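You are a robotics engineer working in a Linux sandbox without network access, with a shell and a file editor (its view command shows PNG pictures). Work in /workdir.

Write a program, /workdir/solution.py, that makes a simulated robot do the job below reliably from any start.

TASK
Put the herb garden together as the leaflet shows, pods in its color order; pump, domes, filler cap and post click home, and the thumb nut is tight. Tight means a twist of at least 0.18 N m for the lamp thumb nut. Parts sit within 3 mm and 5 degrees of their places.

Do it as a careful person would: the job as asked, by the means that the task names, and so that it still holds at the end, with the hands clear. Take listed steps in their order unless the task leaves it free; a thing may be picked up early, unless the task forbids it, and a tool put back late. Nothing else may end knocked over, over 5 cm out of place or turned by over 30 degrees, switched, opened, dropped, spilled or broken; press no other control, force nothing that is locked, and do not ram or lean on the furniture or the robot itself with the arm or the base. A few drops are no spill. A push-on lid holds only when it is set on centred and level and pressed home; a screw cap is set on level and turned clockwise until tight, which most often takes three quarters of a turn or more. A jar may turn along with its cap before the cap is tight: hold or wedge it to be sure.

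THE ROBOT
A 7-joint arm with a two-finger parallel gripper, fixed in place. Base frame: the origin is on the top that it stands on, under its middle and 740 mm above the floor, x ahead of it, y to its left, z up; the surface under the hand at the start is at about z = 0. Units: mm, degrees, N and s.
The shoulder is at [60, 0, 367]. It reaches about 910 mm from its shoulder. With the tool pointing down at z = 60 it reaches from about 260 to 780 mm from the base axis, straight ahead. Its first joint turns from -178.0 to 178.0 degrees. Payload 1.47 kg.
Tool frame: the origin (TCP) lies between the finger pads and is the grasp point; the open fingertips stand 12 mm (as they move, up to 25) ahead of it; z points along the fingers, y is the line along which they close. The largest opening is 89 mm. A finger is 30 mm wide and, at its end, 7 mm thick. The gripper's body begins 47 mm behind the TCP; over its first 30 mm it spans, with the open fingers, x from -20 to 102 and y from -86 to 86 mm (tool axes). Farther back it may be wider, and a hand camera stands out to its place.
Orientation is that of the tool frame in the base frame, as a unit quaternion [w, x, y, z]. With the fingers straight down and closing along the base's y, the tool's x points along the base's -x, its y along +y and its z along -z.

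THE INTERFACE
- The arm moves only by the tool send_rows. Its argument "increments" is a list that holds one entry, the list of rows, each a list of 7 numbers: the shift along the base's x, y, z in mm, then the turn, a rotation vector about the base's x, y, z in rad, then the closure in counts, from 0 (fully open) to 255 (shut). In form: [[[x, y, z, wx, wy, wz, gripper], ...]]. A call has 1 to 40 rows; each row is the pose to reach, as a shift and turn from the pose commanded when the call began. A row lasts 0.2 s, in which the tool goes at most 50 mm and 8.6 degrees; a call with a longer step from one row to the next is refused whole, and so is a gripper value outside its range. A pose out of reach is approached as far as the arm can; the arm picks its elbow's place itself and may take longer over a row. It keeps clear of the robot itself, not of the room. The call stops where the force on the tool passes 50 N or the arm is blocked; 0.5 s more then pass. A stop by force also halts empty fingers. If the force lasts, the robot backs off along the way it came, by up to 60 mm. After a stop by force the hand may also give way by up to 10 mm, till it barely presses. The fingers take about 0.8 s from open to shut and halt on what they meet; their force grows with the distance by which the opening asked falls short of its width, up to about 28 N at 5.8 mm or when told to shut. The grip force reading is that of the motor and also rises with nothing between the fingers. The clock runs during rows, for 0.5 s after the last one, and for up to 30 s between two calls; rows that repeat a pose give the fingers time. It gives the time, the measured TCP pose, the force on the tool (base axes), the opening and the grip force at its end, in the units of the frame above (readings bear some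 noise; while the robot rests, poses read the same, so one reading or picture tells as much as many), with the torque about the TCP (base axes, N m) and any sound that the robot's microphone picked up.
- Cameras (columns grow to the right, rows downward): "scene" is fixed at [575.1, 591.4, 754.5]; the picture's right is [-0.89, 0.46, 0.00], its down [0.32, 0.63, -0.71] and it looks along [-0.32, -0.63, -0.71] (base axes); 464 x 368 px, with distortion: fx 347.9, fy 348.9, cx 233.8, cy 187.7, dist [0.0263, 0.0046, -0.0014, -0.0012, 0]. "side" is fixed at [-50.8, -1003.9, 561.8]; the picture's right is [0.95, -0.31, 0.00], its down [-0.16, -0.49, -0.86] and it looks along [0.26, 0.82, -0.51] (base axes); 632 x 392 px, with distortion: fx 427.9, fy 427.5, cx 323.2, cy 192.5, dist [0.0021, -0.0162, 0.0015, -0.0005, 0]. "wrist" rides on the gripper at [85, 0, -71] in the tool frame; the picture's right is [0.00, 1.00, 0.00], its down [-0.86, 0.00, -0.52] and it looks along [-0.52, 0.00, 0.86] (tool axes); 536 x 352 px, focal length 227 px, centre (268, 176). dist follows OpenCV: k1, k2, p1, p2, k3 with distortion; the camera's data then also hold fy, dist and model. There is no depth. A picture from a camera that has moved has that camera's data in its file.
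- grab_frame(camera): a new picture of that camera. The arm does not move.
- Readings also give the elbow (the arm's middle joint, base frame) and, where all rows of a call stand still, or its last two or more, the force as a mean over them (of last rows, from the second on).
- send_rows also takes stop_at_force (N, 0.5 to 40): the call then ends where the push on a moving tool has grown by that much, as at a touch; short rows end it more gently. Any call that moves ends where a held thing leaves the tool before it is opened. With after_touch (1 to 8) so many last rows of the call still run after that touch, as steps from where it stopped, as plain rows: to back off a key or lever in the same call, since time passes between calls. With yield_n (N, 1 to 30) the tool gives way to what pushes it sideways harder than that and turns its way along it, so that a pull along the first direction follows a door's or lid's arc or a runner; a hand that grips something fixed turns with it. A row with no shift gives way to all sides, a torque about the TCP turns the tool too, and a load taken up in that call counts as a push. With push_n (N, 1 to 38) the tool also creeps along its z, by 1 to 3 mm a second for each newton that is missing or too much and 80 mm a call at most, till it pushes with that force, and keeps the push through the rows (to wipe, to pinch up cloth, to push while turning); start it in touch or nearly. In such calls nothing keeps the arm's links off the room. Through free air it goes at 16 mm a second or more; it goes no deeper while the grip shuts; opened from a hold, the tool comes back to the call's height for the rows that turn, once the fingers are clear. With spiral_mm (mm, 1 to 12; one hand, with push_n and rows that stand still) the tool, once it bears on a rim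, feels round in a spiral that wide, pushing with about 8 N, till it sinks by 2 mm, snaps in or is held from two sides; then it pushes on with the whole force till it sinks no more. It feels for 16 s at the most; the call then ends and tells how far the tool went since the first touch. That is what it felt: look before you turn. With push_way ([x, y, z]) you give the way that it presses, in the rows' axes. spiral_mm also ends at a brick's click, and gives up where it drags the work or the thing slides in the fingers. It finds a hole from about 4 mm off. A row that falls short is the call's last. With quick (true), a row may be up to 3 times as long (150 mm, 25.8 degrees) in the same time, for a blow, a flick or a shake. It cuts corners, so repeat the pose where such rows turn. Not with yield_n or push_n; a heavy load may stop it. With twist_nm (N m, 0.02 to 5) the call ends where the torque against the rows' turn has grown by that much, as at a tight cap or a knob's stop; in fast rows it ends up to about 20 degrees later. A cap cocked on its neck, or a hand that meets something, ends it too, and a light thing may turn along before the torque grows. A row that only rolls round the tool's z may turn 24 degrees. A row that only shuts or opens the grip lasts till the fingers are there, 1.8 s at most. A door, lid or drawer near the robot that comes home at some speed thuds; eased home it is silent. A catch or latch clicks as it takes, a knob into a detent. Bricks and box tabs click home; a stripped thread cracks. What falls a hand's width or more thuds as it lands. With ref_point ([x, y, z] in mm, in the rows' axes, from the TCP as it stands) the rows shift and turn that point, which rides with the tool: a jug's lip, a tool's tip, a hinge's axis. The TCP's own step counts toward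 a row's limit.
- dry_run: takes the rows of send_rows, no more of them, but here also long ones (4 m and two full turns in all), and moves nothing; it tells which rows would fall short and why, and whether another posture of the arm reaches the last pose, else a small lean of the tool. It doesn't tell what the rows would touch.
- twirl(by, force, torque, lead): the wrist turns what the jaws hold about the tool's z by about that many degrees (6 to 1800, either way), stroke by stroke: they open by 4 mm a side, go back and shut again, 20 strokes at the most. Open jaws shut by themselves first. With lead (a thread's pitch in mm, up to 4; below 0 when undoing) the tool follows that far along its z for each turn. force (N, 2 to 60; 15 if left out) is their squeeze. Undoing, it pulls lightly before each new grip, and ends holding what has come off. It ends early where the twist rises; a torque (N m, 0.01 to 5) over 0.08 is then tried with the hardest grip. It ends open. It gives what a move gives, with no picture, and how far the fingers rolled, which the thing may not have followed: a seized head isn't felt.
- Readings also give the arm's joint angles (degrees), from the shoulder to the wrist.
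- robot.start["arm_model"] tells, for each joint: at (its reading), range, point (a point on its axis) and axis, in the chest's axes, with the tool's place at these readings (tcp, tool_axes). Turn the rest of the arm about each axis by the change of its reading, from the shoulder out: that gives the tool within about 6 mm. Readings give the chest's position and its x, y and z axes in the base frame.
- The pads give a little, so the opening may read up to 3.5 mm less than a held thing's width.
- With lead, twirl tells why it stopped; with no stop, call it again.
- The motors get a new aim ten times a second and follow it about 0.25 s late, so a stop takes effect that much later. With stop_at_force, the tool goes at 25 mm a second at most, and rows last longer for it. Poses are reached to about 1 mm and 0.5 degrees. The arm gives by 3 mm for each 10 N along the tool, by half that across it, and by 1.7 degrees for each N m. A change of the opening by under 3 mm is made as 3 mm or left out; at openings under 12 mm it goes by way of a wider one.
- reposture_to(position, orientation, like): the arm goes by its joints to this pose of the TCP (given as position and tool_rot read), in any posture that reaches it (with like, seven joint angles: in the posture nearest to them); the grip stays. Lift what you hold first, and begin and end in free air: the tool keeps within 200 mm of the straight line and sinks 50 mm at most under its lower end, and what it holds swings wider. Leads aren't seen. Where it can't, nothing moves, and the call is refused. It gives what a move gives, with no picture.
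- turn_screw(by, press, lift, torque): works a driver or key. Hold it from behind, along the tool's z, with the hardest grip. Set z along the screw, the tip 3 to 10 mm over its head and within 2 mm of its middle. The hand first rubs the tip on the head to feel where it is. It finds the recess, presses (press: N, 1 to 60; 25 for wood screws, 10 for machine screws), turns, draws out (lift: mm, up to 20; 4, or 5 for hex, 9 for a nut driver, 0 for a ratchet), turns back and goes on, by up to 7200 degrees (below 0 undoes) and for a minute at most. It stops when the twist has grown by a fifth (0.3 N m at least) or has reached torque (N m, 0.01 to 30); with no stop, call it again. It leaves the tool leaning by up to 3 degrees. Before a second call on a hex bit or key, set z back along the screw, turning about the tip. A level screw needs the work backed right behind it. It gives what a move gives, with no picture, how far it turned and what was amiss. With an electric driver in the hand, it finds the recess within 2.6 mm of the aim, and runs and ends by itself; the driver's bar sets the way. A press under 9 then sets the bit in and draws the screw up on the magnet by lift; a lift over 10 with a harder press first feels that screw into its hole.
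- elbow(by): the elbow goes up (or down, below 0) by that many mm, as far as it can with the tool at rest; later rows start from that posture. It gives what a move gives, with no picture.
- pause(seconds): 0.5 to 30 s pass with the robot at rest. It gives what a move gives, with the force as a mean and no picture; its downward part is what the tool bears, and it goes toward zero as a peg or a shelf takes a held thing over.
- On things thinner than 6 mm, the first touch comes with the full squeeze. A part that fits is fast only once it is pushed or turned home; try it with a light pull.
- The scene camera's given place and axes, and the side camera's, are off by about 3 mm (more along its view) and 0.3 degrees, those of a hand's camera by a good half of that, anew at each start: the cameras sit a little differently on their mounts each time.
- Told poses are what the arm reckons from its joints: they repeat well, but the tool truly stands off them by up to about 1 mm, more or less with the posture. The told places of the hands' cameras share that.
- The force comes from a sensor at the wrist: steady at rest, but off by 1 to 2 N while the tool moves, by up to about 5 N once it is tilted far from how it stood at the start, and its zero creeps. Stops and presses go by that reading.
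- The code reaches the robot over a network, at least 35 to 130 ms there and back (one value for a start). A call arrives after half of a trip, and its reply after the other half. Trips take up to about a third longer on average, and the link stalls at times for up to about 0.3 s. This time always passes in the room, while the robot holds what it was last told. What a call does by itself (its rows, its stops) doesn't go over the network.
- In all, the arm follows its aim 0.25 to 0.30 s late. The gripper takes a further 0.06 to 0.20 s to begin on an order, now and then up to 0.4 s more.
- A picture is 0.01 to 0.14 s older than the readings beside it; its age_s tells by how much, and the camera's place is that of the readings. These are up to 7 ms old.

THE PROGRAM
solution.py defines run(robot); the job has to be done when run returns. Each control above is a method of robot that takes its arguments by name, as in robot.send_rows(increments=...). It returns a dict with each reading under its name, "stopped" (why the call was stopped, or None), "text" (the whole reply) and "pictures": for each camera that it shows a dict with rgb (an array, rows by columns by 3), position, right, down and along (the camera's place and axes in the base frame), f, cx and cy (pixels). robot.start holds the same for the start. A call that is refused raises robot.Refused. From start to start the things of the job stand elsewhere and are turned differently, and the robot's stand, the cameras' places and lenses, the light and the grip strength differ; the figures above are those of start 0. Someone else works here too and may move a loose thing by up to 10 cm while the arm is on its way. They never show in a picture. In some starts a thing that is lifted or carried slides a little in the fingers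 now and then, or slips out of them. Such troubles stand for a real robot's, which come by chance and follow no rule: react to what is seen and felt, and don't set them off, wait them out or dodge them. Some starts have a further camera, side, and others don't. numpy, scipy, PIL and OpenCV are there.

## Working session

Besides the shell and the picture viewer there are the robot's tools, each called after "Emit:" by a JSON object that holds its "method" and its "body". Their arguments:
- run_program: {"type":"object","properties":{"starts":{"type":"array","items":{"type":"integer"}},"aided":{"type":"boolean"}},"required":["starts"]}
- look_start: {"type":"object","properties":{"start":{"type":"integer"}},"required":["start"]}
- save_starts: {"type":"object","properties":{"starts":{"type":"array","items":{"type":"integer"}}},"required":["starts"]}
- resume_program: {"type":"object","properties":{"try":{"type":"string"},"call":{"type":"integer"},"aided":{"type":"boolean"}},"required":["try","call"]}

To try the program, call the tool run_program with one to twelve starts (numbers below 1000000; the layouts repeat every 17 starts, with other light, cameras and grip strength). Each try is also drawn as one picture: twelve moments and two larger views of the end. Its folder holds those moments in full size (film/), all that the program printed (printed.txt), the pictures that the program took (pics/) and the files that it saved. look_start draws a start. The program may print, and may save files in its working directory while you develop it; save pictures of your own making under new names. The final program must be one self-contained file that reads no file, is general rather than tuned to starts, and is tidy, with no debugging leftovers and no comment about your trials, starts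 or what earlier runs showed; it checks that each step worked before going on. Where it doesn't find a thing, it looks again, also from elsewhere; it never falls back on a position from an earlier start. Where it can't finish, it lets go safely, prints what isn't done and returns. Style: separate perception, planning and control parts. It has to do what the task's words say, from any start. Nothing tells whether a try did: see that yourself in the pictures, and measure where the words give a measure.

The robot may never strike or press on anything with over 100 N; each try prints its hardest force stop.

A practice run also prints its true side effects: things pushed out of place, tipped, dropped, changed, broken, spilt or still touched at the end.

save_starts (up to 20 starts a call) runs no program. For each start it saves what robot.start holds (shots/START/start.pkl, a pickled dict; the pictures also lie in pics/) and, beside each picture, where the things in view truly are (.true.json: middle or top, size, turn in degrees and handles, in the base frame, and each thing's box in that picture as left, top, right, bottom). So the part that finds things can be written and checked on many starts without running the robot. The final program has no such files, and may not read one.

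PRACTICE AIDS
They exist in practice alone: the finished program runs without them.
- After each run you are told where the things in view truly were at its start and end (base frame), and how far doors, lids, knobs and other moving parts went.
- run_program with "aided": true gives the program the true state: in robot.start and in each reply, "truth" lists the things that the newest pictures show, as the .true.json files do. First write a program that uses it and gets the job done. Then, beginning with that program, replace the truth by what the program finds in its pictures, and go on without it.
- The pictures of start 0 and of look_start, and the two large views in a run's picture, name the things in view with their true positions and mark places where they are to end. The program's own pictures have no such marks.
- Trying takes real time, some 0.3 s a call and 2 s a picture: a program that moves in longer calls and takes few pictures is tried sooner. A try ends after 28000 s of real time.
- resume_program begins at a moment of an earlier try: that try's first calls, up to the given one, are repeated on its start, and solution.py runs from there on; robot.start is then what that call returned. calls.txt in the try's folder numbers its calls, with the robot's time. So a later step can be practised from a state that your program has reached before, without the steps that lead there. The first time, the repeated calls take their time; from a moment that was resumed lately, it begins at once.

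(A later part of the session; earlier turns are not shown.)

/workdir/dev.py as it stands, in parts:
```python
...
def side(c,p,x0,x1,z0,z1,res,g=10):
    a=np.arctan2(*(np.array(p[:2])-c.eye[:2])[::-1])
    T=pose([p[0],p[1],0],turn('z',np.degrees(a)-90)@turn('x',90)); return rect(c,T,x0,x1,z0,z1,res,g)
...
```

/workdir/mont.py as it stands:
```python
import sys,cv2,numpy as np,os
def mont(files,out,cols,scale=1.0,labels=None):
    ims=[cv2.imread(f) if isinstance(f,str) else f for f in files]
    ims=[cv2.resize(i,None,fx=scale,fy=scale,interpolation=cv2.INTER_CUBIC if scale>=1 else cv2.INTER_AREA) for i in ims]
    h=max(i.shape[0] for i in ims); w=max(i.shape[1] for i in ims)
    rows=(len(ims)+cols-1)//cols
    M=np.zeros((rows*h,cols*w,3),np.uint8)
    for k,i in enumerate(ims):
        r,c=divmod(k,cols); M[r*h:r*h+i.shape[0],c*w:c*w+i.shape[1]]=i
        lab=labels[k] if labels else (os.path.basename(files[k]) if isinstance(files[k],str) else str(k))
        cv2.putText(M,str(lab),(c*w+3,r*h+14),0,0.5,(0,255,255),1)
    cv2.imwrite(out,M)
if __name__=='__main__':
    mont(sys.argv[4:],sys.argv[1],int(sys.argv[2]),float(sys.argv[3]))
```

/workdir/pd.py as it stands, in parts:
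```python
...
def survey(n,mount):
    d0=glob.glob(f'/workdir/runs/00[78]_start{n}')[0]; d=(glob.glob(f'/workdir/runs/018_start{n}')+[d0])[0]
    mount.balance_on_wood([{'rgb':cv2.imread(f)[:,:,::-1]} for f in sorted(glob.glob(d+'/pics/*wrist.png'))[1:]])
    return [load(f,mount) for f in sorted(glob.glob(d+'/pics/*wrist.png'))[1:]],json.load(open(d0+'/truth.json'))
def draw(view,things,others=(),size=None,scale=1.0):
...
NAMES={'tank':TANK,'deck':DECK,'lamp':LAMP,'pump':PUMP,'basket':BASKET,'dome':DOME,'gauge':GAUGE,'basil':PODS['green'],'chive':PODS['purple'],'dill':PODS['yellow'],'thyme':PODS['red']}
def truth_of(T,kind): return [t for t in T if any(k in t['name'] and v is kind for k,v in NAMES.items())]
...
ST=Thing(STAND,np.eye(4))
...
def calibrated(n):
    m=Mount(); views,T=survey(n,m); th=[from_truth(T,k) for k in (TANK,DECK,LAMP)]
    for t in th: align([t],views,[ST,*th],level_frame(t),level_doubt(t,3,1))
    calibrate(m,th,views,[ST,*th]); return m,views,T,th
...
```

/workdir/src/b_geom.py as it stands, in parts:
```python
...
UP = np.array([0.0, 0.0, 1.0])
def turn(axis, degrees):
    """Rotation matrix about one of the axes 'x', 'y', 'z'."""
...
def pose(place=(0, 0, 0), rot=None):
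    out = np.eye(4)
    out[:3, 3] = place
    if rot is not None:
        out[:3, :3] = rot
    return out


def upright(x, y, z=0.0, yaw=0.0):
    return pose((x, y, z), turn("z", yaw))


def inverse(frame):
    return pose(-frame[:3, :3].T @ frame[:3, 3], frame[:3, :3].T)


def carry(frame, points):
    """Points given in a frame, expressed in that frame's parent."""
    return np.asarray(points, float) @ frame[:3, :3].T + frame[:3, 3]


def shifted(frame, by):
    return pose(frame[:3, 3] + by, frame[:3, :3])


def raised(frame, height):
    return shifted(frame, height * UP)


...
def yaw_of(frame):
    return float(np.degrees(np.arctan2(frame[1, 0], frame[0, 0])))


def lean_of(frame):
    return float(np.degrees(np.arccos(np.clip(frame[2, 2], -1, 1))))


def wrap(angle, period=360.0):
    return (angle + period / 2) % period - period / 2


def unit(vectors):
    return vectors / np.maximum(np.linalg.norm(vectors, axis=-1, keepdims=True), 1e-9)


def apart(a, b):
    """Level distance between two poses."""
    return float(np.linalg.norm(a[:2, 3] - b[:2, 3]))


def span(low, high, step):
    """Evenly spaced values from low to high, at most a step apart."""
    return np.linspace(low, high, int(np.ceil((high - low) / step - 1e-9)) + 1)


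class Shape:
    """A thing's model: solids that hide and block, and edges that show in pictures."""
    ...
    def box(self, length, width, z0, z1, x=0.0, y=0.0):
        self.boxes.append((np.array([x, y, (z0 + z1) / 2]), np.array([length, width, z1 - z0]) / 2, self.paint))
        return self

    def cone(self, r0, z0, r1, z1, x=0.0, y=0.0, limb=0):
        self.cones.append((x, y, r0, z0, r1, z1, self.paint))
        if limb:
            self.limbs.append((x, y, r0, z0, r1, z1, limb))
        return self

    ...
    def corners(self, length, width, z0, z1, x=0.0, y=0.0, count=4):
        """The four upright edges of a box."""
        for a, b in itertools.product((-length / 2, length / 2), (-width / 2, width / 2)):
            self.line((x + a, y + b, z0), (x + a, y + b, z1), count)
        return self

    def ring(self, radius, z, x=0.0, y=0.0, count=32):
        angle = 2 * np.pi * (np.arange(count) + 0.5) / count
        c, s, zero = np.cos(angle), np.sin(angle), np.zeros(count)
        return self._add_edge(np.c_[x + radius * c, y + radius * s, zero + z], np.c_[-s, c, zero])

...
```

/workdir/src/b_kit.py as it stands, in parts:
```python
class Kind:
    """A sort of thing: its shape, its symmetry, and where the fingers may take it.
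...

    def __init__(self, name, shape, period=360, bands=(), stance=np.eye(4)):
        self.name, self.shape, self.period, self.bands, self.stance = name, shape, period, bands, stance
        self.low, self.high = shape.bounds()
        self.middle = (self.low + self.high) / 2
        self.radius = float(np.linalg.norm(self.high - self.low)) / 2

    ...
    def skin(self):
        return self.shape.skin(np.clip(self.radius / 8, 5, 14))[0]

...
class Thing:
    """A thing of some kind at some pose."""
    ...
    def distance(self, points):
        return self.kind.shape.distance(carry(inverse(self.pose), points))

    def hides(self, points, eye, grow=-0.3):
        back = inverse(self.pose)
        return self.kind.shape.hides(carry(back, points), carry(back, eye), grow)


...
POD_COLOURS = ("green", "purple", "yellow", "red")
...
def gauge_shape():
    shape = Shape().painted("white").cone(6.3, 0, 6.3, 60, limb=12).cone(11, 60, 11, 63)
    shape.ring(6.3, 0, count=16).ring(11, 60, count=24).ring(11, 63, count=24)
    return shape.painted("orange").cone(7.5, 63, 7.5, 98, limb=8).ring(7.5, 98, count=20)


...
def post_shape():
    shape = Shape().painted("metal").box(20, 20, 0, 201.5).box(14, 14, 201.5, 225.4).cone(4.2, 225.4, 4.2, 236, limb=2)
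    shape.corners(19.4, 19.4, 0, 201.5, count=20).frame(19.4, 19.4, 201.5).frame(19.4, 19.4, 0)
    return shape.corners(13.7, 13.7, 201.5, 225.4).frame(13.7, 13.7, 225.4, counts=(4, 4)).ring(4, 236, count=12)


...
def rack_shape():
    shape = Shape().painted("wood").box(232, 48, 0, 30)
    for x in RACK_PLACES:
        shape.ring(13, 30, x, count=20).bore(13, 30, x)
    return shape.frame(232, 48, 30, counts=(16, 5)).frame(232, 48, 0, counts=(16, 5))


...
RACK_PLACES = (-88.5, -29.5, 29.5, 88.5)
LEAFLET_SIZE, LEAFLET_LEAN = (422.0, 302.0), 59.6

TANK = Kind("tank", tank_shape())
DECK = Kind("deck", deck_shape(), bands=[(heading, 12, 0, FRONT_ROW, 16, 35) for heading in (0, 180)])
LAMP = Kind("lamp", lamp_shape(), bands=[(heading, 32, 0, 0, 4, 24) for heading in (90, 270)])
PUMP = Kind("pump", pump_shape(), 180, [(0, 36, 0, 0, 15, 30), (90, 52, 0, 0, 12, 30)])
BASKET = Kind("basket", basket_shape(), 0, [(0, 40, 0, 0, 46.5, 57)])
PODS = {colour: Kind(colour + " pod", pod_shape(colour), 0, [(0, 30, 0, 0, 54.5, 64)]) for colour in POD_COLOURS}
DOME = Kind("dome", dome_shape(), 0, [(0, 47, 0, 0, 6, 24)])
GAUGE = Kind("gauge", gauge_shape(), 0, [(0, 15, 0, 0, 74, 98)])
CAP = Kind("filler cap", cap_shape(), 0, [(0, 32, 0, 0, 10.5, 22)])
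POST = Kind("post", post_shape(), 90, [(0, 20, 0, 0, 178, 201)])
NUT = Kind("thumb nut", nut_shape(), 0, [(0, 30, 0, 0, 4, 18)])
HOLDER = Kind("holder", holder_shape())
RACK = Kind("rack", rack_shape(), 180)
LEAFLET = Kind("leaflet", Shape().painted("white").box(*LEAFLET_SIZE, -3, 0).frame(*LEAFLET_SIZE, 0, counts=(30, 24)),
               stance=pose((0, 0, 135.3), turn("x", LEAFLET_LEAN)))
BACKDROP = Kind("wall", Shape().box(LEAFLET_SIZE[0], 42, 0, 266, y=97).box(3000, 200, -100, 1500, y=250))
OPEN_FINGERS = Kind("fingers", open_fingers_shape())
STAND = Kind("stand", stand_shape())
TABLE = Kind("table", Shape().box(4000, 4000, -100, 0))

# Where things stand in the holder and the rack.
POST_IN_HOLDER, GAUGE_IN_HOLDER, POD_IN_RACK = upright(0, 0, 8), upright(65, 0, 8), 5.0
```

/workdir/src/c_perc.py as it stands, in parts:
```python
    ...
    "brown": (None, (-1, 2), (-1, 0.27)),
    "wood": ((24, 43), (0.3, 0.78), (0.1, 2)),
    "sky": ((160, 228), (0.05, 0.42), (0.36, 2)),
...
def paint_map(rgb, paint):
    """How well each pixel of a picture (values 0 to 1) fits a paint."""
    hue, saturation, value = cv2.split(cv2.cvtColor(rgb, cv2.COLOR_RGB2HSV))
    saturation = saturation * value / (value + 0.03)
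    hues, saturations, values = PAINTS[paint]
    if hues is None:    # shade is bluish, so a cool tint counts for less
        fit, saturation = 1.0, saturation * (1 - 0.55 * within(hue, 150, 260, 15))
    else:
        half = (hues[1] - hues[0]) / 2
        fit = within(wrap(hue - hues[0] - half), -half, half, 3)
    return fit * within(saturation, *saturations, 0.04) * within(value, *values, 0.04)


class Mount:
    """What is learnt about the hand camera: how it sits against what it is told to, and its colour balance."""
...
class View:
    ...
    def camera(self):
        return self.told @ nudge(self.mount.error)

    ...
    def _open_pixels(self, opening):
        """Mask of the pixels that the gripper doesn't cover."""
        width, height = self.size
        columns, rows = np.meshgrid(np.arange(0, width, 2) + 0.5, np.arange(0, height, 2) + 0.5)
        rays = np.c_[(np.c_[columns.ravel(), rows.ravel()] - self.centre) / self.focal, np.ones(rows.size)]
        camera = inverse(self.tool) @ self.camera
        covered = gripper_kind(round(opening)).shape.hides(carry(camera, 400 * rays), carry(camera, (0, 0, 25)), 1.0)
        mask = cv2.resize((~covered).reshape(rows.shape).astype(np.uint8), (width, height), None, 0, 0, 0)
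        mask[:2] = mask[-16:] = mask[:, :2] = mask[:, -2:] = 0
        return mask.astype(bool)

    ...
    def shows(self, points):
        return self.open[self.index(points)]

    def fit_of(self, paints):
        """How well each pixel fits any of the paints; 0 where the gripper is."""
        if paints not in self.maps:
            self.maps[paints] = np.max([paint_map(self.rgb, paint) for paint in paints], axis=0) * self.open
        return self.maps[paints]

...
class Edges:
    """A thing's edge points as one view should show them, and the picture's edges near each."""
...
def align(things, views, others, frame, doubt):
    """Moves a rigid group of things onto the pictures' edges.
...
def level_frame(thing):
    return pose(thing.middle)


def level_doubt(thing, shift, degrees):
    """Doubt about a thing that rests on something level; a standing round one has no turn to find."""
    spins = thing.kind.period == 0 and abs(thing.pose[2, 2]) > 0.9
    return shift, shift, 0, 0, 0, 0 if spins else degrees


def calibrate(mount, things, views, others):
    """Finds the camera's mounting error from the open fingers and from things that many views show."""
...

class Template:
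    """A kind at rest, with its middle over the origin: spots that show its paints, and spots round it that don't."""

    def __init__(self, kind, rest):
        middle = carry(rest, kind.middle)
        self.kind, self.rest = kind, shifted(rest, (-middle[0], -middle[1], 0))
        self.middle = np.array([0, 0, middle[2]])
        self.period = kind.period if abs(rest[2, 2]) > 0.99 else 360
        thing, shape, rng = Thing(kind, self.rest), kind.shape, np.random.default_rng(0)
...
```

View /workdir/v/a.png

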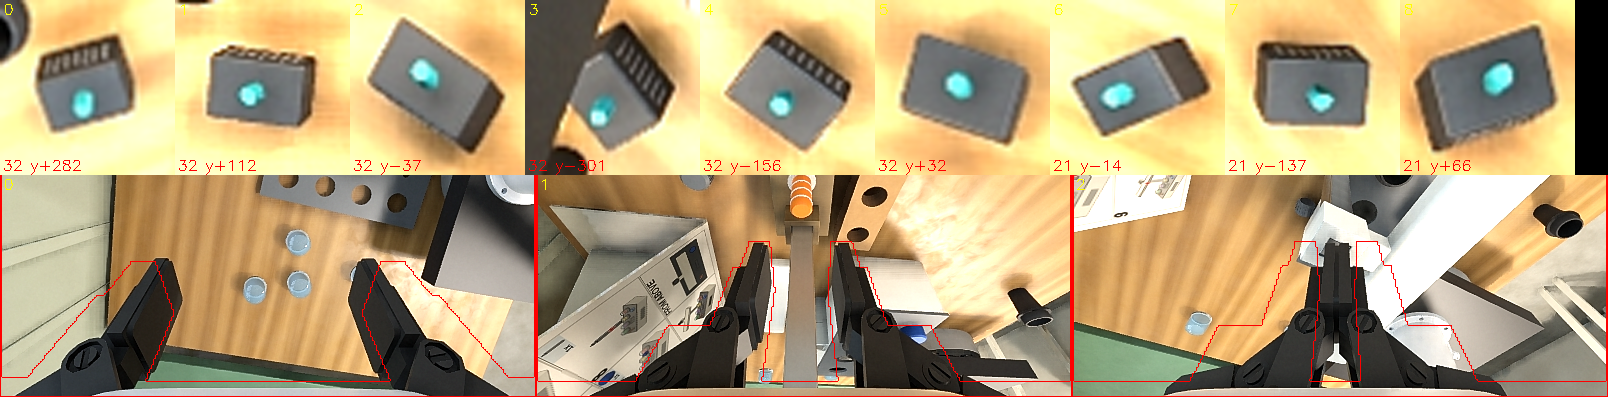

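```bash
cd /workdir && python3 - <<'EOF'
s=open('src/c_perc.py').read()
s=s.replace("carry(camera, (0, 0, 25)), 1.0)","carry(camera, 25 * rays), 1.0)")
s=s.replace('''    """How well each pixel of a picture (values 0 to 1) fits a paint."""
    hue,''','''    """How well each pixel of a picture (values 0 to 1) fits a paint."""
    if paint == "print":    # white with fine lines all over it
        paper = paint_map(rgb, "white")
        lines = cv2.morphologyEx(rgb[..., 1], cv2.MORPH_BLACKHAT, np.ones((5, 5), np.uint8)) > 0.06
        inked = cv2.GaussianBlur(np.float32(lines) * cv2.dilate(paper, np.ones((5, 5), np.uint8)), (0, 0), 14)
        return np.minimum(inked / 0.05, 1) * np.minimum(2 * cv2.GaussianBlur(paper, (0, 0), 4), 1)
    hue,''')
s=s.replace('''    "wood": (''','''    "hole": (None, (-1, 2), (-1, 0.3)),
    "wood": (''')
a=s.index('class Template:')
s=s[:a]+'''def painted_part(kind):
    """The kind with its painted solids only."""
    shape = Shape()
    shape.boxes = [box for box in kind.shape.boxes if box[-1]]
    shape.cones = [cone for cone in kind.shape.cones if cone[-1]]
    return Kind(kind.name, shape)


class Template:
    """A kind at rest, with its middle over the origin: spots that show its paints, and spots round it that don't."""

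    def __init__(self, kind, rest):
        painted, rng = painted_part(kind), np.random.default_rng(0)
        middle = carry(rest, painted.middle)
        self.kind, self.rest = kind, shifted(rest, (-middle[0], -middle[1], 0))
        self.middle, self.radius = np.array([0, 0, middle[2]]), painted.radius
        self.period = kind.period if abs(rest[2, 2]) > 0.99 else 360
        thing = Thing(painted, self.rest)
        points, paints = painted.shape.skin(np.clip(self.radius / 16, 2.5, 9))
        keep = np.ones(len(points), bool)
        for x, y, radius, _ in kind.shape.bores:
            keep &= np.hypot(points[:, 0] - x, points[:, 1] - y) > radius + 2
        points, paints = carry(self.rest, points[keep]), paints[keep]
        nudges = 1.2 * np.array([(1, 0, 0), (-1, 0, 0), (0, 1, 0), (0, -1, 0)])
        on_top = ~thing.hides(points, 1e5 * UP) & np.all([self._over(thing, points + n) for n in nudges], axis=0)

        def some(spots, count):
            return spots[rng.permutation(len(spots))[:count]]

        tops = [paint for paint in sorted(set(paints[on_top])) if (paints[on_top] == paint).sum() > 1]
        self.paints = tuple(sorted(set(paints)))
        self.groups = [((paint,), some(points[on_top & (paints == paint)], 30), 0.55 / len(tops)) for paint in tops]
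        self.groups.append((self.paints, some(self.middle + 0.9 * (points - self.middle), 40), 0.45))
        margin = max(9, self.radius / 8)
        around = points[rng.integers(len(points), size=3000)] + rng.uniform(-margin, margin, (3000, 3)) * (1, 1, 0)
        around = around[(thing.distance(around) > 0.4 * margin) & ~self._over(thing, around)]
        around = around[np.argsort(-around[:, 2] * rng.uniform(0.3, 1, len(around)))[:len(around) // 2]]
        self.groups.append((tuple(tops), some(around, 50), -0.6))
        if kind.shape.bores:
            mouths = carry(self.rest, [(x, y, z) for x, y, _, z in kind.shape.bores])
            self.groups.append((tuple(tops), mouths, -0.25))
        self.width = float(np.ptp(points[:, :2], axis=0).min())

    @staticmethod
    def _over(thing, points):
        """Which points lie over or under the thing."""
        return thing.hides(points * (1, 1, 0) - 5 * UP, 1e5 * UP, 0.0)

    def pose_at(self, place, yaw):
        return pose(place, turn("z", yaw)) @ self.rest

    def sights(self, places, views, others):
        """For each view: the places whose middle it shows, and how much it counts there."""
        result, middles = [], places + self.middle
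        for view in views:
            eye = view.eye
            near = view.shows(middles) if self.radius < 60 else view.index(middles)[0] < view.size[1] - 1
            near &= (middles - eye) @ view.camera[:3, 2] > 30
            for thing in others if self.radius < 60 else ():
                near[near] = ~thing.hides(middles[near], eye)
            if near.any():
                result.append((view, near, (300 / np.linalg.norm(middles[near] - eye, axis=1)) ** 3))
        return result

    def match(self, places, yaw, sights, groups=None):
        """How well the views' colours fit the thing at each of the places; about 0.8 for a true one."""
        total, weights = np.zeros(len(places)), np.full(len(places), 0.01)
        for view, near, weight in sights:
            score, known = 0.0, 1.0
            for paints, spots, share in groups or self.groups:
                index = view.index(places[near, None] + spots @ turn("z", yaw).T)
                shown = view.open[index].sum(axis=1)
                score = score + share * view.fit_of(paints)[index].sum(axis=1) / np.maximum(shown, 1)
                known = np.minimum(known, shown / len(spots)) if len(spots) > 6 else known
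            total[near] += weight * known ** 2 * score
            weights[near] += weight * known ** 2
        return total / weights

    def proposals(self, views, others, places, step, count):
        """The best matches among a grid of places, as (match, pose)."""
        core = self.middle + 0.2 * self.width * np.array([(1, 0, 0), (-1, 0, 0), (0, 1, 0), (0, -1, 0), (0, 0, 0)])
        places = places[self.match(places, 0, self.sights(places, views, []), [(self.paints, core, 1.0)]) > 0.25]
        sights = self.sights(places, views, others)
        turn_step = float(np.clip(np.degrees(1.6 * step / self.radius), 6, 20))
        yaws = np.arange(0, self.period or 1, turn_step)
        matches = np.array([self.match(places, yaw, sights) for yaw in yaws])
        found = []
        while matches.size and len(found) < count and matches.max() > 0.2:
            row, column = np.unravel_index(matches.argmax(), matches.shape)
            found.append(self._sharpen(places[column], yaws[row], step, turn_step, views, others))
            close = np.linalg.norm(places - places[column], axis=1) < 0.6 * self.width
            matches[np.ix_(np.abs(wrap(yaws - yaws[row], self.period or 360)) < 40, close)] = 0
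        return found

    def _sharpen(self, place, yaw, step, turn_step, views, others):
        shifts = np.linspace(-step, step, 5)
        places = place + np.array([(x, y, 0) for x in shifts for y in shifts])
        sights = self.sights(places, views, others)
        yaws = yaw + np.linspace(-turn_step, turn_step, 5) if self.period else [0.0]
        matches = np.array([self.match(places, one, sights) for one in yaws])
        row, column = np.unravel_index(matches.argmax(), matches.shape)
        return matches.max(), self.pose_at(places[column], yaws[row])


@functools.lru_cache(maxsize=None)
def template_of(kind, rest=0):
    return Template(kind, kind.rests[rest])


class Sighting:
    """A thing that the pictures may show, and how good the evidence is."""

    def __init__(self, thing, match, fit):
        self.thing, self.match, self.fit = thing, match, fit
        self.score = match + fit.support


def grid_of(centre, radius, step):
    """Level grid of places round a centre."""
    line = span(-radius, radius, step)
    grid = np.stack(np.meshgrid(line, line, [0.0]), axis=-1).reshape(-1, 3)
    return centre + grid[np.hypot(grid[:, 0], grid[:, 1]) <= radius]


def views_of(thing, views):
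    return [view for view in views if view.shows(carry(thing.pose, thing.kind.skin[::7])).any()]


def search(template, views, others, centre, radius, count=3, allowed=None):
    """Sightings of a kind at rest within a radius of a centre, best first."""
    step = float(np.clip(template.width / 8, 3.5, 16))
    places = grid_of(np.asarray(centre, float), radius, step)
    if allowed is not None:
        places = places[allowed(places)]
    sightings = []
    for match, frame in template.proposals(views, others, places, step, count):
        thing = Thing(template.kind, frame)
        doubt = level_doubt(thing, max(1.5 * step, template.radius / 5), 8)
        sightings.append(Sighting(thing, match, align([thing], views_of(thing, views), others, level_frame(thing), doubt)))
    return sorted(sightings, key=lambda sighting: -sighting.score)
'''
open('src/c_perc.py','w').write(s)

s=open('src/b_kit.py').read()
s=s.replace('''    """

    def __init__(self, name, shape, period=360, bands=(), stance=np.eye(4)):
        self.name, self.shape, self.period, self.bands, self.stance = name, shape, period, bands, stance
''','''    rests   its poses at rest on a level top, the proper one first
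    """

    def __init__(self, name, shape, period=360, bands=(), stance=np.eye(4)):
        self.name, self.shape, self.period, self.bands, self.rests = name, shape, period, bands, [stance]
''')
s=s.replace('''    shape = Shape().painted("white").cone(6.3, 0, 6.3, 60, limb=12).cone(11, 60, 11, 63)
    shape.ring(6.3, 0, count=16).ring(11, 60, count=24).ring(11, 63, count=24)
    return shape.painted("orange").cone(7.5, 63, 7.5, 98, limb=8).ring(7.5, 98, count=20)''',
'''    shape = Shape().cone(11, 60, 11, 63).painted("white").cone(6.3, 0, 6.3, 60, limb=12).cone(7.5, 63, 7.5, 88, limb=6)
    shape.ring(6.3, 0, count=16).ring(11, 60, count=24).ring(11, 63, count=24)
    return shape.painted("orange").cone(7.5, 88, 7.5, 98, limb=2).ring(7.5, 98, count=20)''')
s=s.replace('''    shape = Shape().painted("metal").box(20, 20, 0, 201.5).box(14, 14, 201.5, 225.4).cone(4.2, 225.4, 4.2, 236, limb=2)
''','''    shape = Shape().box(20, 20, 0, 200.5).box(14, 14, 201.5, 224.4)
    shape.painted("sky").box(20, 20, 200.5, 201.5).box(14, 14, 224.4, 225.4).cone(4.2, 225.4, 4.2, 236, limb=2)
''')
s=s.replace('Shape().painted("wood").box(232, 48, 0, 30)','Shape().box(232, 48, 0, 30)')
s=s.replace('''GAUGE = Kind("gauge", gauge_shape(), 0, [(0, 15, 0, 0, 74, 98)])''','''GAUGE = Kind("gauge", gauge_shape(), 0, [(0, 15, 0, 0, 74, 98)], stance=upright(0, 0, HOLDER_FLOOR))''')
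s=s.replace('''[(0, 20, 0, 0, 178, 201)])''','''[(0, 20, 0, 0, 178, 201)], stance=upright(0, 0, HOLDER_FLOOR))''')
s=s.replace('''LEAFLET_SIZE, LEAFLET_LEAN = (422.0, 302.0), 59.6''','''RACK_FLOOR, HOLDER_FLOOR, GAUGE_FROM_POST = 5.0, 8.0, 65.0
LEAFLET_SIZE = (422.0, 302.0)''')
a=s.index('LEAFLET = Kind('); b=s.index('OPEN_FINGERS =')
s=s[:a]+'''RACK_HOLE = Kind("hole", Shape().painted("hole").cone(13, 29.5, 13, 30).ring(13, 30), 0)
LEAFLET = Kind("leaflet", Shape().painted("print").box(*LEAFLET_SIZE, -3, 0).frame(*LEAFLET_SIZE, 0, counts=(30, 24)),
               stance=pose((0, 0, 134.5), turn("x", 60)))
LEAFLET_PROP = Kind("leaflet's prop", Shape().box(LEAFLET_SIZE[0], 45, 0, 266, y=97).box(LEAFLET_SIZE[0], 75, 0, 130, y=38))
WALL = Kind("wall", Shape().box(4000, 200, -100, 1500, y=100))
'''+s[b:]
s=s[:s.index('\n# Where things stand in the holder')]
open('src/b_kit.py','w').write(s)
EOF
cat > src/c_scene.py <<'EOF'


# ---- The whole scene --------------------------------------------------------

def table_outline(views):
    """Corners of the wooden top that the views show."""
    step, line = 10.0, np.arange(-1100.0, 1100.0, 10.0)
    places = np.stack(np.meshgrid(line, line, [0.0]), axis=-1)[:, :, 0]
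    wood, seen = np.zeros((2, len(line), len(line)))
    for view in views:
        index = view.index(places)
        wood += view.fit_of(("wood",))[index]
        seen += view.open[index]
    mask = cv2.morphologyEx((wood > 0.5 * seen).astype(np.uint8), cv2.MORPH_OPEN, np.ones((5, 5), np.uint8))
    patches = cv2.findContours(mask, cv2.RETR_EXTERNAL, cv2.CHAIN_APPROX_SIMPLE)[0]
    if not patches:
        return None
    largest = max(map(cv2.contourArea, patches))
    outline = np.vstack([patch for patch in patches if cv2.contourArea(patch) > 0.25 * largest])
    return cv2.boxPoints(cv2.minAreaRect(outline)) * step + line[0]


def sides_of(corners):
    """Middle, inward normal and length of each side of a convex outline."""
    for a, b in zip(corners, np.roll(corners, 1, axis=0)):
        normal = unit(np.array([a[1] - b[1], b[0] - a[0]]))
        yield (a + b) / 2, normal * np.sign((corners.mean(axis=0) - a) @ normal), np.linalg.norm(b - a)


class Scene:
    """What is known of the table: the fixtures, the loose parts, and the parts that are built in."""

    def __init__(self, outline):
        self.outline = outline
        self.top, self.stand = Thing(TABLE, np.eye(4)), Thing(STAND, np.eye(4))
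        long_sides = sorted(sides_of(outline), key=lambda side: -side[2])[:2]
        middle, normal, _ = max(long_sides, key=lambda side: -side[0] @ side[1])
        wall = Thing(WALL, upright(*(middle + 5 * normal), 0, np.degrees(np.arctan2(normal[0], -normal[1]))))
        self.fixtures, self.loose, self.built = [self.top, self.stand, wall], [], []

    @property
    def things(self):
        return self.fixtures + self.loose + self.built

    @property
    def blinds(self):
        """The things that may hide others."""
        return [thing for thing in self.things if thing.kind not in (TABLE, WALL)]

    def all_of(self, kind):
        return [thing for thing in self.things if thing.kind is kind]

    def first(self, kind):
        return next(iter(self.all_of(kind)), None)

    def lacking(self, kinds=tuple(KIT)):
        return [kind for kind in kinds if len(self.all_of(kind)) < KIT[kind]]

    def add(self, thing):
        if thing.kind is TANK:
            self.built.insert(0, thing)
        else:
            (self.loose if thing.kind.bands else self.fixtures).append(thing)
        if thing.kind is LEAFLET:
            self.fixtures.append(Thing(LEAFLET_PROP, thing.pose @ inverse(LEAFLET.rests[0])))

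    def on_table(self, places, margin=0.0):
        """Which places lie inside the table's outline by at least the margin."""
        return np.all([(places[:, :2] - middle) @ normal > margin for middle, normal, _ in sides_of(self.outline)], axis=0)

    def vacant(self, places, margin=3.0):
        """Which places on the table no known thing stands on."""
        free = self.on_table(places, 5)
        for thing in self.blinds:
            if thing.kind not in (RACK, HOLDER, POST, GAUGE):
                near = free & (np.linalg.norm(places[:, :2] - thing.middle[:2], axis=1) < thing.kind.radius + margin)
                free[near] = thing.distance(places[near] + 8 * UP) > margin
        return free


def credible(sighting):
    kind = sighting.thing.kind
    return sighting.match > (0.3 if kind in (GAUGE, POST) else 0.5) and sighting.fit.support > 0.3 and sighting.score > (
        0.8 if kind.radius > 40 else 1.08)


def clash(a, b):
    """Whether two sightings claim the same room."""
    return any(other.distance(carry(one.pose, one.kind.skin)).min() < -2 for one, other in ((a, b), (b, a)))


def gather(scene, kinds, views, centre=(0, 0, 0), radius=1000.0):
    """Looks for what the scene lacks of some kinds, and adds the most credible sightings."""
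    sightings = []
    for kind in scene.lacking(kinds):
        wanted = KIT[kind] - len(scene.all_of(kind))
        sightings += search(template_of(kind), views, scene.blinds, centre, radius, wanted + 3, scene.vacant)
    added = []
    for sighting in sorted(filter(credible, sightings), key=lambda sighting: -sighting.score):
        if scene.lacking([sighting.thing.kind]) and not any(clash(sighting.thing, thing) for thing in added):
            added.append(sighting.thing)
            scene.add(sighting.thing)
    return sightings


def best_of(kind, frames, views, others):
    """The one of some rough poses at which a kind lies best on the pictures' edges, with its support."""
    things = [Thing(kind, frame) for frame in frames]
    fits = [align([one], views_of(one, views), others, level_frame(one), level_doubt(one, 4, 5)) for one in things]
    return max(((fit.support, thing) for fit, thing in zip(fits, things)), key=lambda pair: pair[0], default=(0, None))


def find_rack(scene, views):
    """Finds the rack, which is as wooden as the table, by its row of dark holes."""
    holes = [sighting.thing.pose[:2, 3] for sighting in
             search(template_of(RACK_HOLE), views, scene.blinds, (0, 0, 0), 1000, 14, scene.vacant) if sighting.score > 1]
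    frames, pitch = [], RACK_PLACES[1] - RACK_PLACES[0]
    for a, b in itertools.combinations(holes, 2):
        if abs(np.linalg.norm(b - a) - pitch) < 4:
            heading = np.degrees(np.arctan2(*(b - a)[::-1]))
            frames += [upright(*a, 0, heading) @ upright(-x, 0) for x in RACK_PLACES[:3]]
    support, rack = best_of(RACK, frames, views, scene.blinds)
    if support > 0.3:
        scene.add(rack)


def find_holder(scene, views):
    """Places the holder under the post, turned towards the gauge."""
    post, gauge = scene.first(POST), scene.first(GAUGE)
    if post and gauge and abs(apart(post.pose, gauge.pose) - GAUGE_FROM_POST) < 6:
        x, y = (gauge.pose - post.pose)[:2, 3]
        heading = np.degrees(np.arctan2(y, x))
        scene.add(Thing(HOLDER, upright(*post.pose[:2, 3], 0, heading)))
        post.pose = upright(*post.pose[:3, 3], heading)
        align([post], views_of(post, views), scene.blinds, post.pose, (2, 2, 0, 0, 0, 3))


def rest_on_rack(scene, part, views):
    """A part that stands in one of the rack's holes stands on the rack's floor."""
    for rack in scene.all_of(RACK):
        if part.pose[2, 3] < 1 and lean_of(part.pose) < 5 and rack.distance(part.pose[None, :3, 3] + 15 * UP)[0] < 0:
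            part.pose = raised(part.pose, RACK_FLOOR)
            align([part], views_of(part, views), scene.blinds, level_frame(part), level_doubt(part, 5, 0))


def read_order(views, leaflet):
    """The pods' colours from left to right as the leaflet draws them, or None if they can't be made out."""
    shifts = grid_of(np.zeros(3), 7, 1.0)
    spots = carry(leaflet.pose, shifts[:, None, None] + LEAFLET_PODS[:, None] + grid_of(np.zeros(3), 2, 1.0))
    best, order = 0.45, None
    for view in views:
        index = view.index(spots)
        fits = {colour: view.fit_of((colour,))[index].mean(axis=2) for colour in POD_COLOURS}
        for colours in itertools.permutations(POD_COLOURS):
            each = np.array([fits[colour][:, place] for place, colour in enumerate(colours)])
            score = (0.5 * each.mean(axis=0) + 0.5 * np.sort(each, axis=0)[1]).max()
            if score > best:
                best, order = score, colours
    return order
EOF
cat >> src/b_kit.py <<'EOF'

# How many there are of each kind.
KIT = {LEAFLET: 1, TANK: 1, DECK: 1, LAMP: 1, PUMP: 1, BASKET: 4, **{pod: 1 for pod in PODS.values()},
       DOME: 4, CAP: 1, NUT: 1, GAUGE: 1, POST: 1, RACK: 1, HOLDER: 1}
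LARGE, SMALL = (LEAFLET, TANK, DECK, LAMP), (PUMP, BASKET, *PODS.values(), DOME, CAP, NUT)

# Where the leaflet's fifth panel draws the pods' caps, on the sheet.
LEAFLET_PODS = np.array([(-169.0, 5.0, 0), (-155.3, 0.3, 0), (-141.6, -4.4, 0), (-127.9, -9.1, 0)])
EOF
cat > t2.py <<'EOF'
exec(open('/workdir/pd.py').read())
def show(S,T,kinds):
    for k in kinds:
        tr=truth_of(T,k); s=''
        for x in S:
            if x.thing.kind is not k: continue
            p=x.thing.middle; e=min([np.hypot(*(p[:2]-t['centre'][:2])) for t in tr]+[999])
            s+=' |%s%s%.2f+%.2f'%('+' if x.thing in sc.things else ' ','*%.1f '%e if e<12 else '(%d,%d) '%tuple(p[:2]),x.match,x.fit.support)
        print('  %-8s'%k.name[:8],s)
V_='-v' in sys.argv
for n in [int(a) for a in sys.argv[1:] if a!='-v']:
    m=Mount(); t0=time.time(); views,T=survey(n,m); sc=Scene(table_outline(views)); ts=[]
    S=gather(sc,LARGE,views); ts.append(time.time()-t0)
    calibrate(m,[t for k in (TANK,DECK,LAMP) for t in sc.all_of(k)],views,sc.blinds)
    S+=gather(sc,(POST,),views); S+=gather(sc,(GAUGE,),views); find_holder(sc,views); ts.append(time.time()-t0)
    S+=gather(sc,SMALL,views); ts.append(time.time()-t0); find_rack(sc,views); ts.append(time.time()-t0)
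    bad=[]
    for t in T:
        ks=[v for k,v in NAMES.items() if k in t['name']]
        if ks:
            e=min([np.hypot(*(x.middle[:2]-t['centre'][:2]))+(abs(wrap(yaw_of(x.pose)-t['yaw'],ks[0].period)) if ks[0].period else 0) for x in sc.all_of(ks[0])]+[999])
            if e>3: bad.append((t['name'],round(e)))
    chosen={k.name[:5]:round(min(x.score for x in S if x.thing in sc.all_of(k)),2) for k in KIT if any(x.thing in sc.all_of(k) for x in S)}
    print(n,'lack',[k.name for k in sc.lacking()],'bad',bad,sc.first(LEAFLET) and read_order(views,sc.first(LEAFLET)),np.round(ts),'low',{k:v for k,v in chosen.items() if v<1.25})
    if V_: show(S,T,[k for k in KIT if k not in (RACK,HOLDER)])
EOF
python3 t2.py -v 32
```

```text
32 lack ['leaflet', 'post', 'holder'] bad [] None [18. 20. 27. 29.] low {'gauge': np.float64(1.04)}
  leaflet   | (712,-11) 0.84+0.26 | (721,-320) 0.76+0.17 | (537,-330) 0.72+0.10 | (705,-105) 0.70+0.11
  tank      |+*1.3 0.71+0.54 | (242,-202) 0.71+0.38 | (670,-9) 0.56+0.21 | (330,-126) 0.48+0.07
  deck      |+*1.3 0.92+0.61 | (219,68) 0.62+0.41 | (434,58) 0.57+0.31 | *0.8 0.64+0.22
  lamp      |+*0.8 0.94+0.74 | (371,-200) 0.78+0.33 | (464,-228) 0.62+0.14 | (530,-76) 0.58+0.12
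  pump      |+*1.5 0.85+0.73 | *1.4 0.70+0.32 | *1.7 0.73+0.27 | *1.6 0.61+0.28
  basket    |+*1.7 0.81+0.75 |+*0.8 0.83+0.67 |+*1.3 0.74+0.73 |+*1.4 0.84+0.58 | (359,488) 0.47+0.08 | (187,-522) 0.39+0.15 | (64,-100) 0.42+0.06
  green po  |+*2.4 0.75+0.65 | (-15,-479) 0.44+0.33 | (532,-589) 0.45+0.32 | (363,-732) 0.59+0.15
  purple p  |+*2.1 0.77+0.67 | (-15,-479) 0.44+0.33 | (532,-589) 0.45+0.32 | *10.3 0.58+0.17
  yellow p  |+*2.3 0.80+0.67 | (-15,-479) 0.44+0.33 | (109,-550) 0.45+0.32 | (532,-589) 0.45+0.32
  red pod   |+*1.3 0.82+0.76 | (-15,-479) 0.44+0.33 | (109,-550) 0.45+0.32 | (532,-589) 0.45+0.32
  dome      |+*0.8 0.79+0.81 |+*0.4 0.79+0.78 |+*0.8 0.77+0.78 |+(208,252) 0.75+0.79
  filler c  |+(414,-369) 0.93+0.63 | (425,-370) 0.44+0.12 | (708,-301) 0.29+0.19
  thumb nu  |+(515,-472) 0.88+0.56 | (180,-513) 0.71+0.18 | (416,322) 0.63+0.23 | (705,-210) 0.64+0.17
  gauge     |+*0.5 0.62+0.42 | (544,-76) 0.44+0.16 | (571,8) 0.44+0.14 | (537,-158) 0.44+0.06
  post      | (216,295) 0.92+0.11 | (222,296) 0.91+0.09 | (481,344) 0.68+0.09 | (351,265) 0.66+0.09
```

```bash
cd /workdir && cat > t13.py <<'EOF'
exec(open('/workdir/pd.py').read())
m=Mount(); views,T=survey(32,m); ims=[]
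for v in views[2:6]+views[10:12]:
    ims+=[np.vstack([(v.rgb[...,::-1]*255).astype(np.uint8),np.repeat((v.fit_of(('print',))*255).astype(np.uint8)[...,None],3,2)])]
mont(ims,'v/a.png',6,.55)
EOF
python3 t13.py
```

```text
(no output)
```

View /workdir/v/a.png

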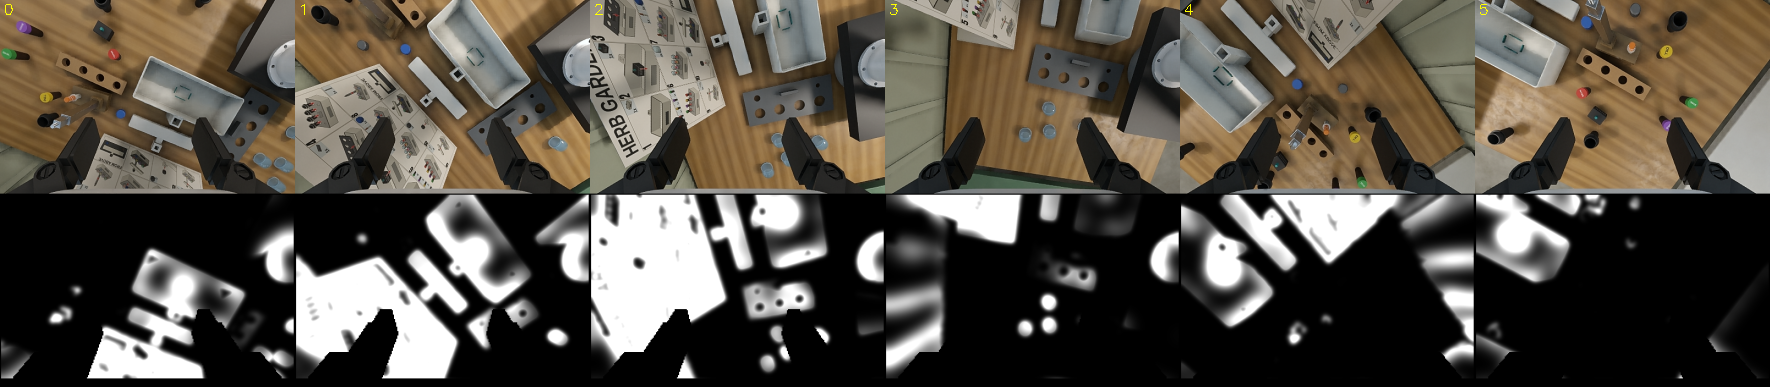

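```bash
cd /workdir && python3 - <<'EOF'
s=open('src/c_perc.py').read()
s=s.replace('''        around = around[np.argsort(-around[:, 2] * rng.uniform(0.3, 1, len(around)))[:len(around) // 2]]
''','''        slants = [turn("z", heading) @ (250, 0, 500) for heading in range(0, 360, 45)]
        backed = np.sum([thing.hides(around - slant, around + slant) for slant in slants], axis=0)
        around = around[backed <= np.median(backed)]
''')
a=s.index('    def sights('); b=s.index('    def proposals(')
s=s[:a]+'''    def sights(self, places, views, others):
        """For each view: the places at which it may show the thing, and how much it counts there."""
        result, middles = [], places + self.middle
        for view in views:
            eye = view.eye
            if self.radius > 60:
                near = unit(middles - eye) @ view.camera[:3, 2] > 0.5
            else:
                near = view.shows(middles)
                for thing in others:
                    near[near] = ~thing.hides(middles[near], eye)
            if near.any():
                result.append((view, near, (300 / np.linalg.norm(middles[near] - eye, axis=1)) ** 3))
        return result

    def match(self, places, yaw, sights, groups=None):
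        """How well the views' colours fit the thing at each of the places; about 0.8 for a true one."""
        score = np.zeros(len(places))
        for paints, spots, share in groups or self.groups:
            fitting, shown = np.full(len(places), 0.005 if share < 0 else 0.0), np.full(len(places), 0.01)
            for view, near, weight in sights:
                index = view.index(places[near, None] + spots @ turn("z", yaw).T)
                fitting[near] += weight * view.fit_of(paints)[index].mean(axis=1)
                shown[near] += weight * view.open[index].mean(axis=1)
            score += share * fitting / shown
        return score

'''+s[b:]
open('src/c_perc.py','w').write(s)
s=open('src/c_scene.py').read()
a=s.index('def find_holder('); b=s.index('def rest_on_rack(')
s=s[:a]+'''def find_holder(scene, views, centre=(0, 0, 0), radius=1000.0):
    """Finds the gauge by its orange top, the post by its shiny top nearby, and the holder under the two."""
    best, found, post = 1.3, (), template_of(POST)
    headings = np.arange(0, 360, 3.0)
    for gauge in search(template_of(GAUGE), views, scene.blinds, centre, radius, 4, scene.vacant)[:2]:
        frames = [upright(*gauge.thing.pose[:2, 3], 0, heading) @ upright(-GAUGE_FROM_POST, 0) for heading in headings]
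        places = np.array([frame[:3, 3] for frame in frames])
        matches = post.match(places, 0, post.sights(places, views, scene.blinds))
        frame = frames[matches.argmax()]
        group = [Thing(HOLDER, frame), Thing(POST, raised(frame, HOLDER_FLOOR)), gauge.thing]
        fit = align(group, views, scene.blinds, gauge.thing.pose, (1, 1, 0, 0, 0, 6))
        if gauge.score + matches.max() + fit.support > best:
            best, found = gauge.score + matches.max() + fit.support, group
    for thing in found:
        scene.add(thing)
    return best


'''+s[b:]
s=s.replace('''    kind = sighting.thing.kind
    return sighting.match > (0.3 if kind in (GAUGE, POST) else 0.5) and sighting.fit.support > 0.3 and sighting.score > (
        0.8 if kind.radius > 40 else 1.08)''','''    return sighting.match > 0.5 and sighting.fit.support > 0.3 and sighting.score > 1.08''')
open('src/c_scene.py','w').write(s)
s=open('t2.py').read()
s=s.replace("S+=gather(sc,(POST,),views); S+=gather(sc,(GAUGE,),views); find_holder(sc,views);","hs=find_holder(sc,views);").replace("{k:v for","round(hs,2),{k:float(v) for").replace("(RACK,HOLDER)","(RACK,HOLDER,POST,GAUGE)")
open('t2.py','w').write(s)
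EOF
(python3 t2.py 17 18 20 21 22 > /tmp/a.txt &  python3 t2.py 25 26 27 32 > /tmp/b.txt; wait); cat /tmp/a.txt /tmp/b.txt
```

```text
17 lack ['tank'] bad [('herb garden tank', 999)] ('green', 'purple', 'yellow', 'red') [21. 23. 30. 33.] low 1.98 {}
18 lack [] bad [] ('green', 'purple', 'yellow', 'red') [23. 25. 32. 35.] low 1.86 {'tank': 1.14}
20 lack [] bad [] ('green', 'purple', 'yellow', 'red') [21. 23. 30. 34.] low 1.67 {'tank': 1.13, 'deck': 1.23}
21 lack [] bad [] ('green', 'purple', 'yellow', 'red') [20. 22. 28. 31.] low 2.02 {'tank': 1.17}
22 lack [] bad [] ('green', 'purple', 'yellow', 'red') [20. 22. 28. 30.] low 1.68 {'tank': 1.21}
25 lack [] bad [] ('green', 'purple', 'yellow', 'red') [20. 22. 28. 31.] low 2.01 {'purpl': 1.19}
26 lack [] bad [] ('green', 'purple', 'yellow', 'red') [15. 16. 22. 25.] low 1.81 {}
27 lack [] bad [] ('green', 'purple', 'yellow', 'red') [18. 20. 26. 29.] low 1.97 {'tank': 1.14}
32 lack [] bad [] ('green', 'purple', 'yellow', 'red') [19. 21. 28. 31.] low 1.87 {}
```

```bash
cd /workdir && python3 - <<'EOF'
s=open('src/c_perc.py').read()
s=s.replace('''            self.groups.append((tuple(tops), mouths, -0.25))
''','''            rims = [(x, y, z) + (radius + 3) * turn("z", heading)[:, 0]
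                    for x, y, radius, z in kind.shape.bores for heading in range(0, 360, 60)]
            self.groups += [(tuple(tops), mouths, -0.25), (tuple(tops), carry(self.rest, rims), 0.25)]
''')
open('src/c_perc.py','w').write(s)
EOF
cat > t14.py <<'EOF'
exec(open('/workdir/pd.py').read())
ims=[]
for n in (17,18,27,20):
    m,views,T,th=calibrated(n); sc=Scene(table_outline(views))
    S=search(template_of(TANK),views,sc.blinds,(0,0,0),1000,4,sc.vacant)
    print(n,[(s.thing.middle[:2].round().tolist(),round(yaw_of(s.thing.pose)),round(float(s.match),2),round(float(s.fit.support),2)) for s in S],th[0].middle.round())
    if n in(17,27):
        for v in sorted(views,key=lambda v:-len(Edges(v,th[0],[ST]).points))[:3:2]: ims.append(draw(v,[th[0]],[ST],size=700))
mont(ims,'v/a.png',2,1.0)
EOF
python3 t14.py
```

```text
17 [([248.0, -92.0], -84, 0.89, 0.58), ([605.0, -68.0], 90, 0.7, 0.22), ([599.0, -49.0], 130, 0.81, 0.1), ([597.0, -37.0], -63, 0.79, 0.09)] [249. -92.  44.]
18 [([413.0, -8.0], -44, 0.87, 0.62), ([390.0, -31.0], 136, 0.74, 0.39), ([609.0, 314.0], 40, 0.73, 0.18), ([726.0, 211.0], 106, 0.68, 0.15)] [413.  -8.  44.]
27 [([182.0, -277.0], 8, 0.93, 0.64), ([186.0, -308.0], -172, 0.7, 0.4), ([644.0, -168.0], -68, 0.64, 0.13), ([603.0, -179.0], 130, 0.64, 0.11)] [ 182. -277.   44.]
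20 [([331.0, 55.0], -37, 0.91, 0.57), ([312.0, 29.0], 143, 0.72, 0.39), ([604.0, 306.0], 26, 0.69, 0.1), ([520.0, 338.0], 175, 0.7, 0.09)] [331.  55.  44.]
```

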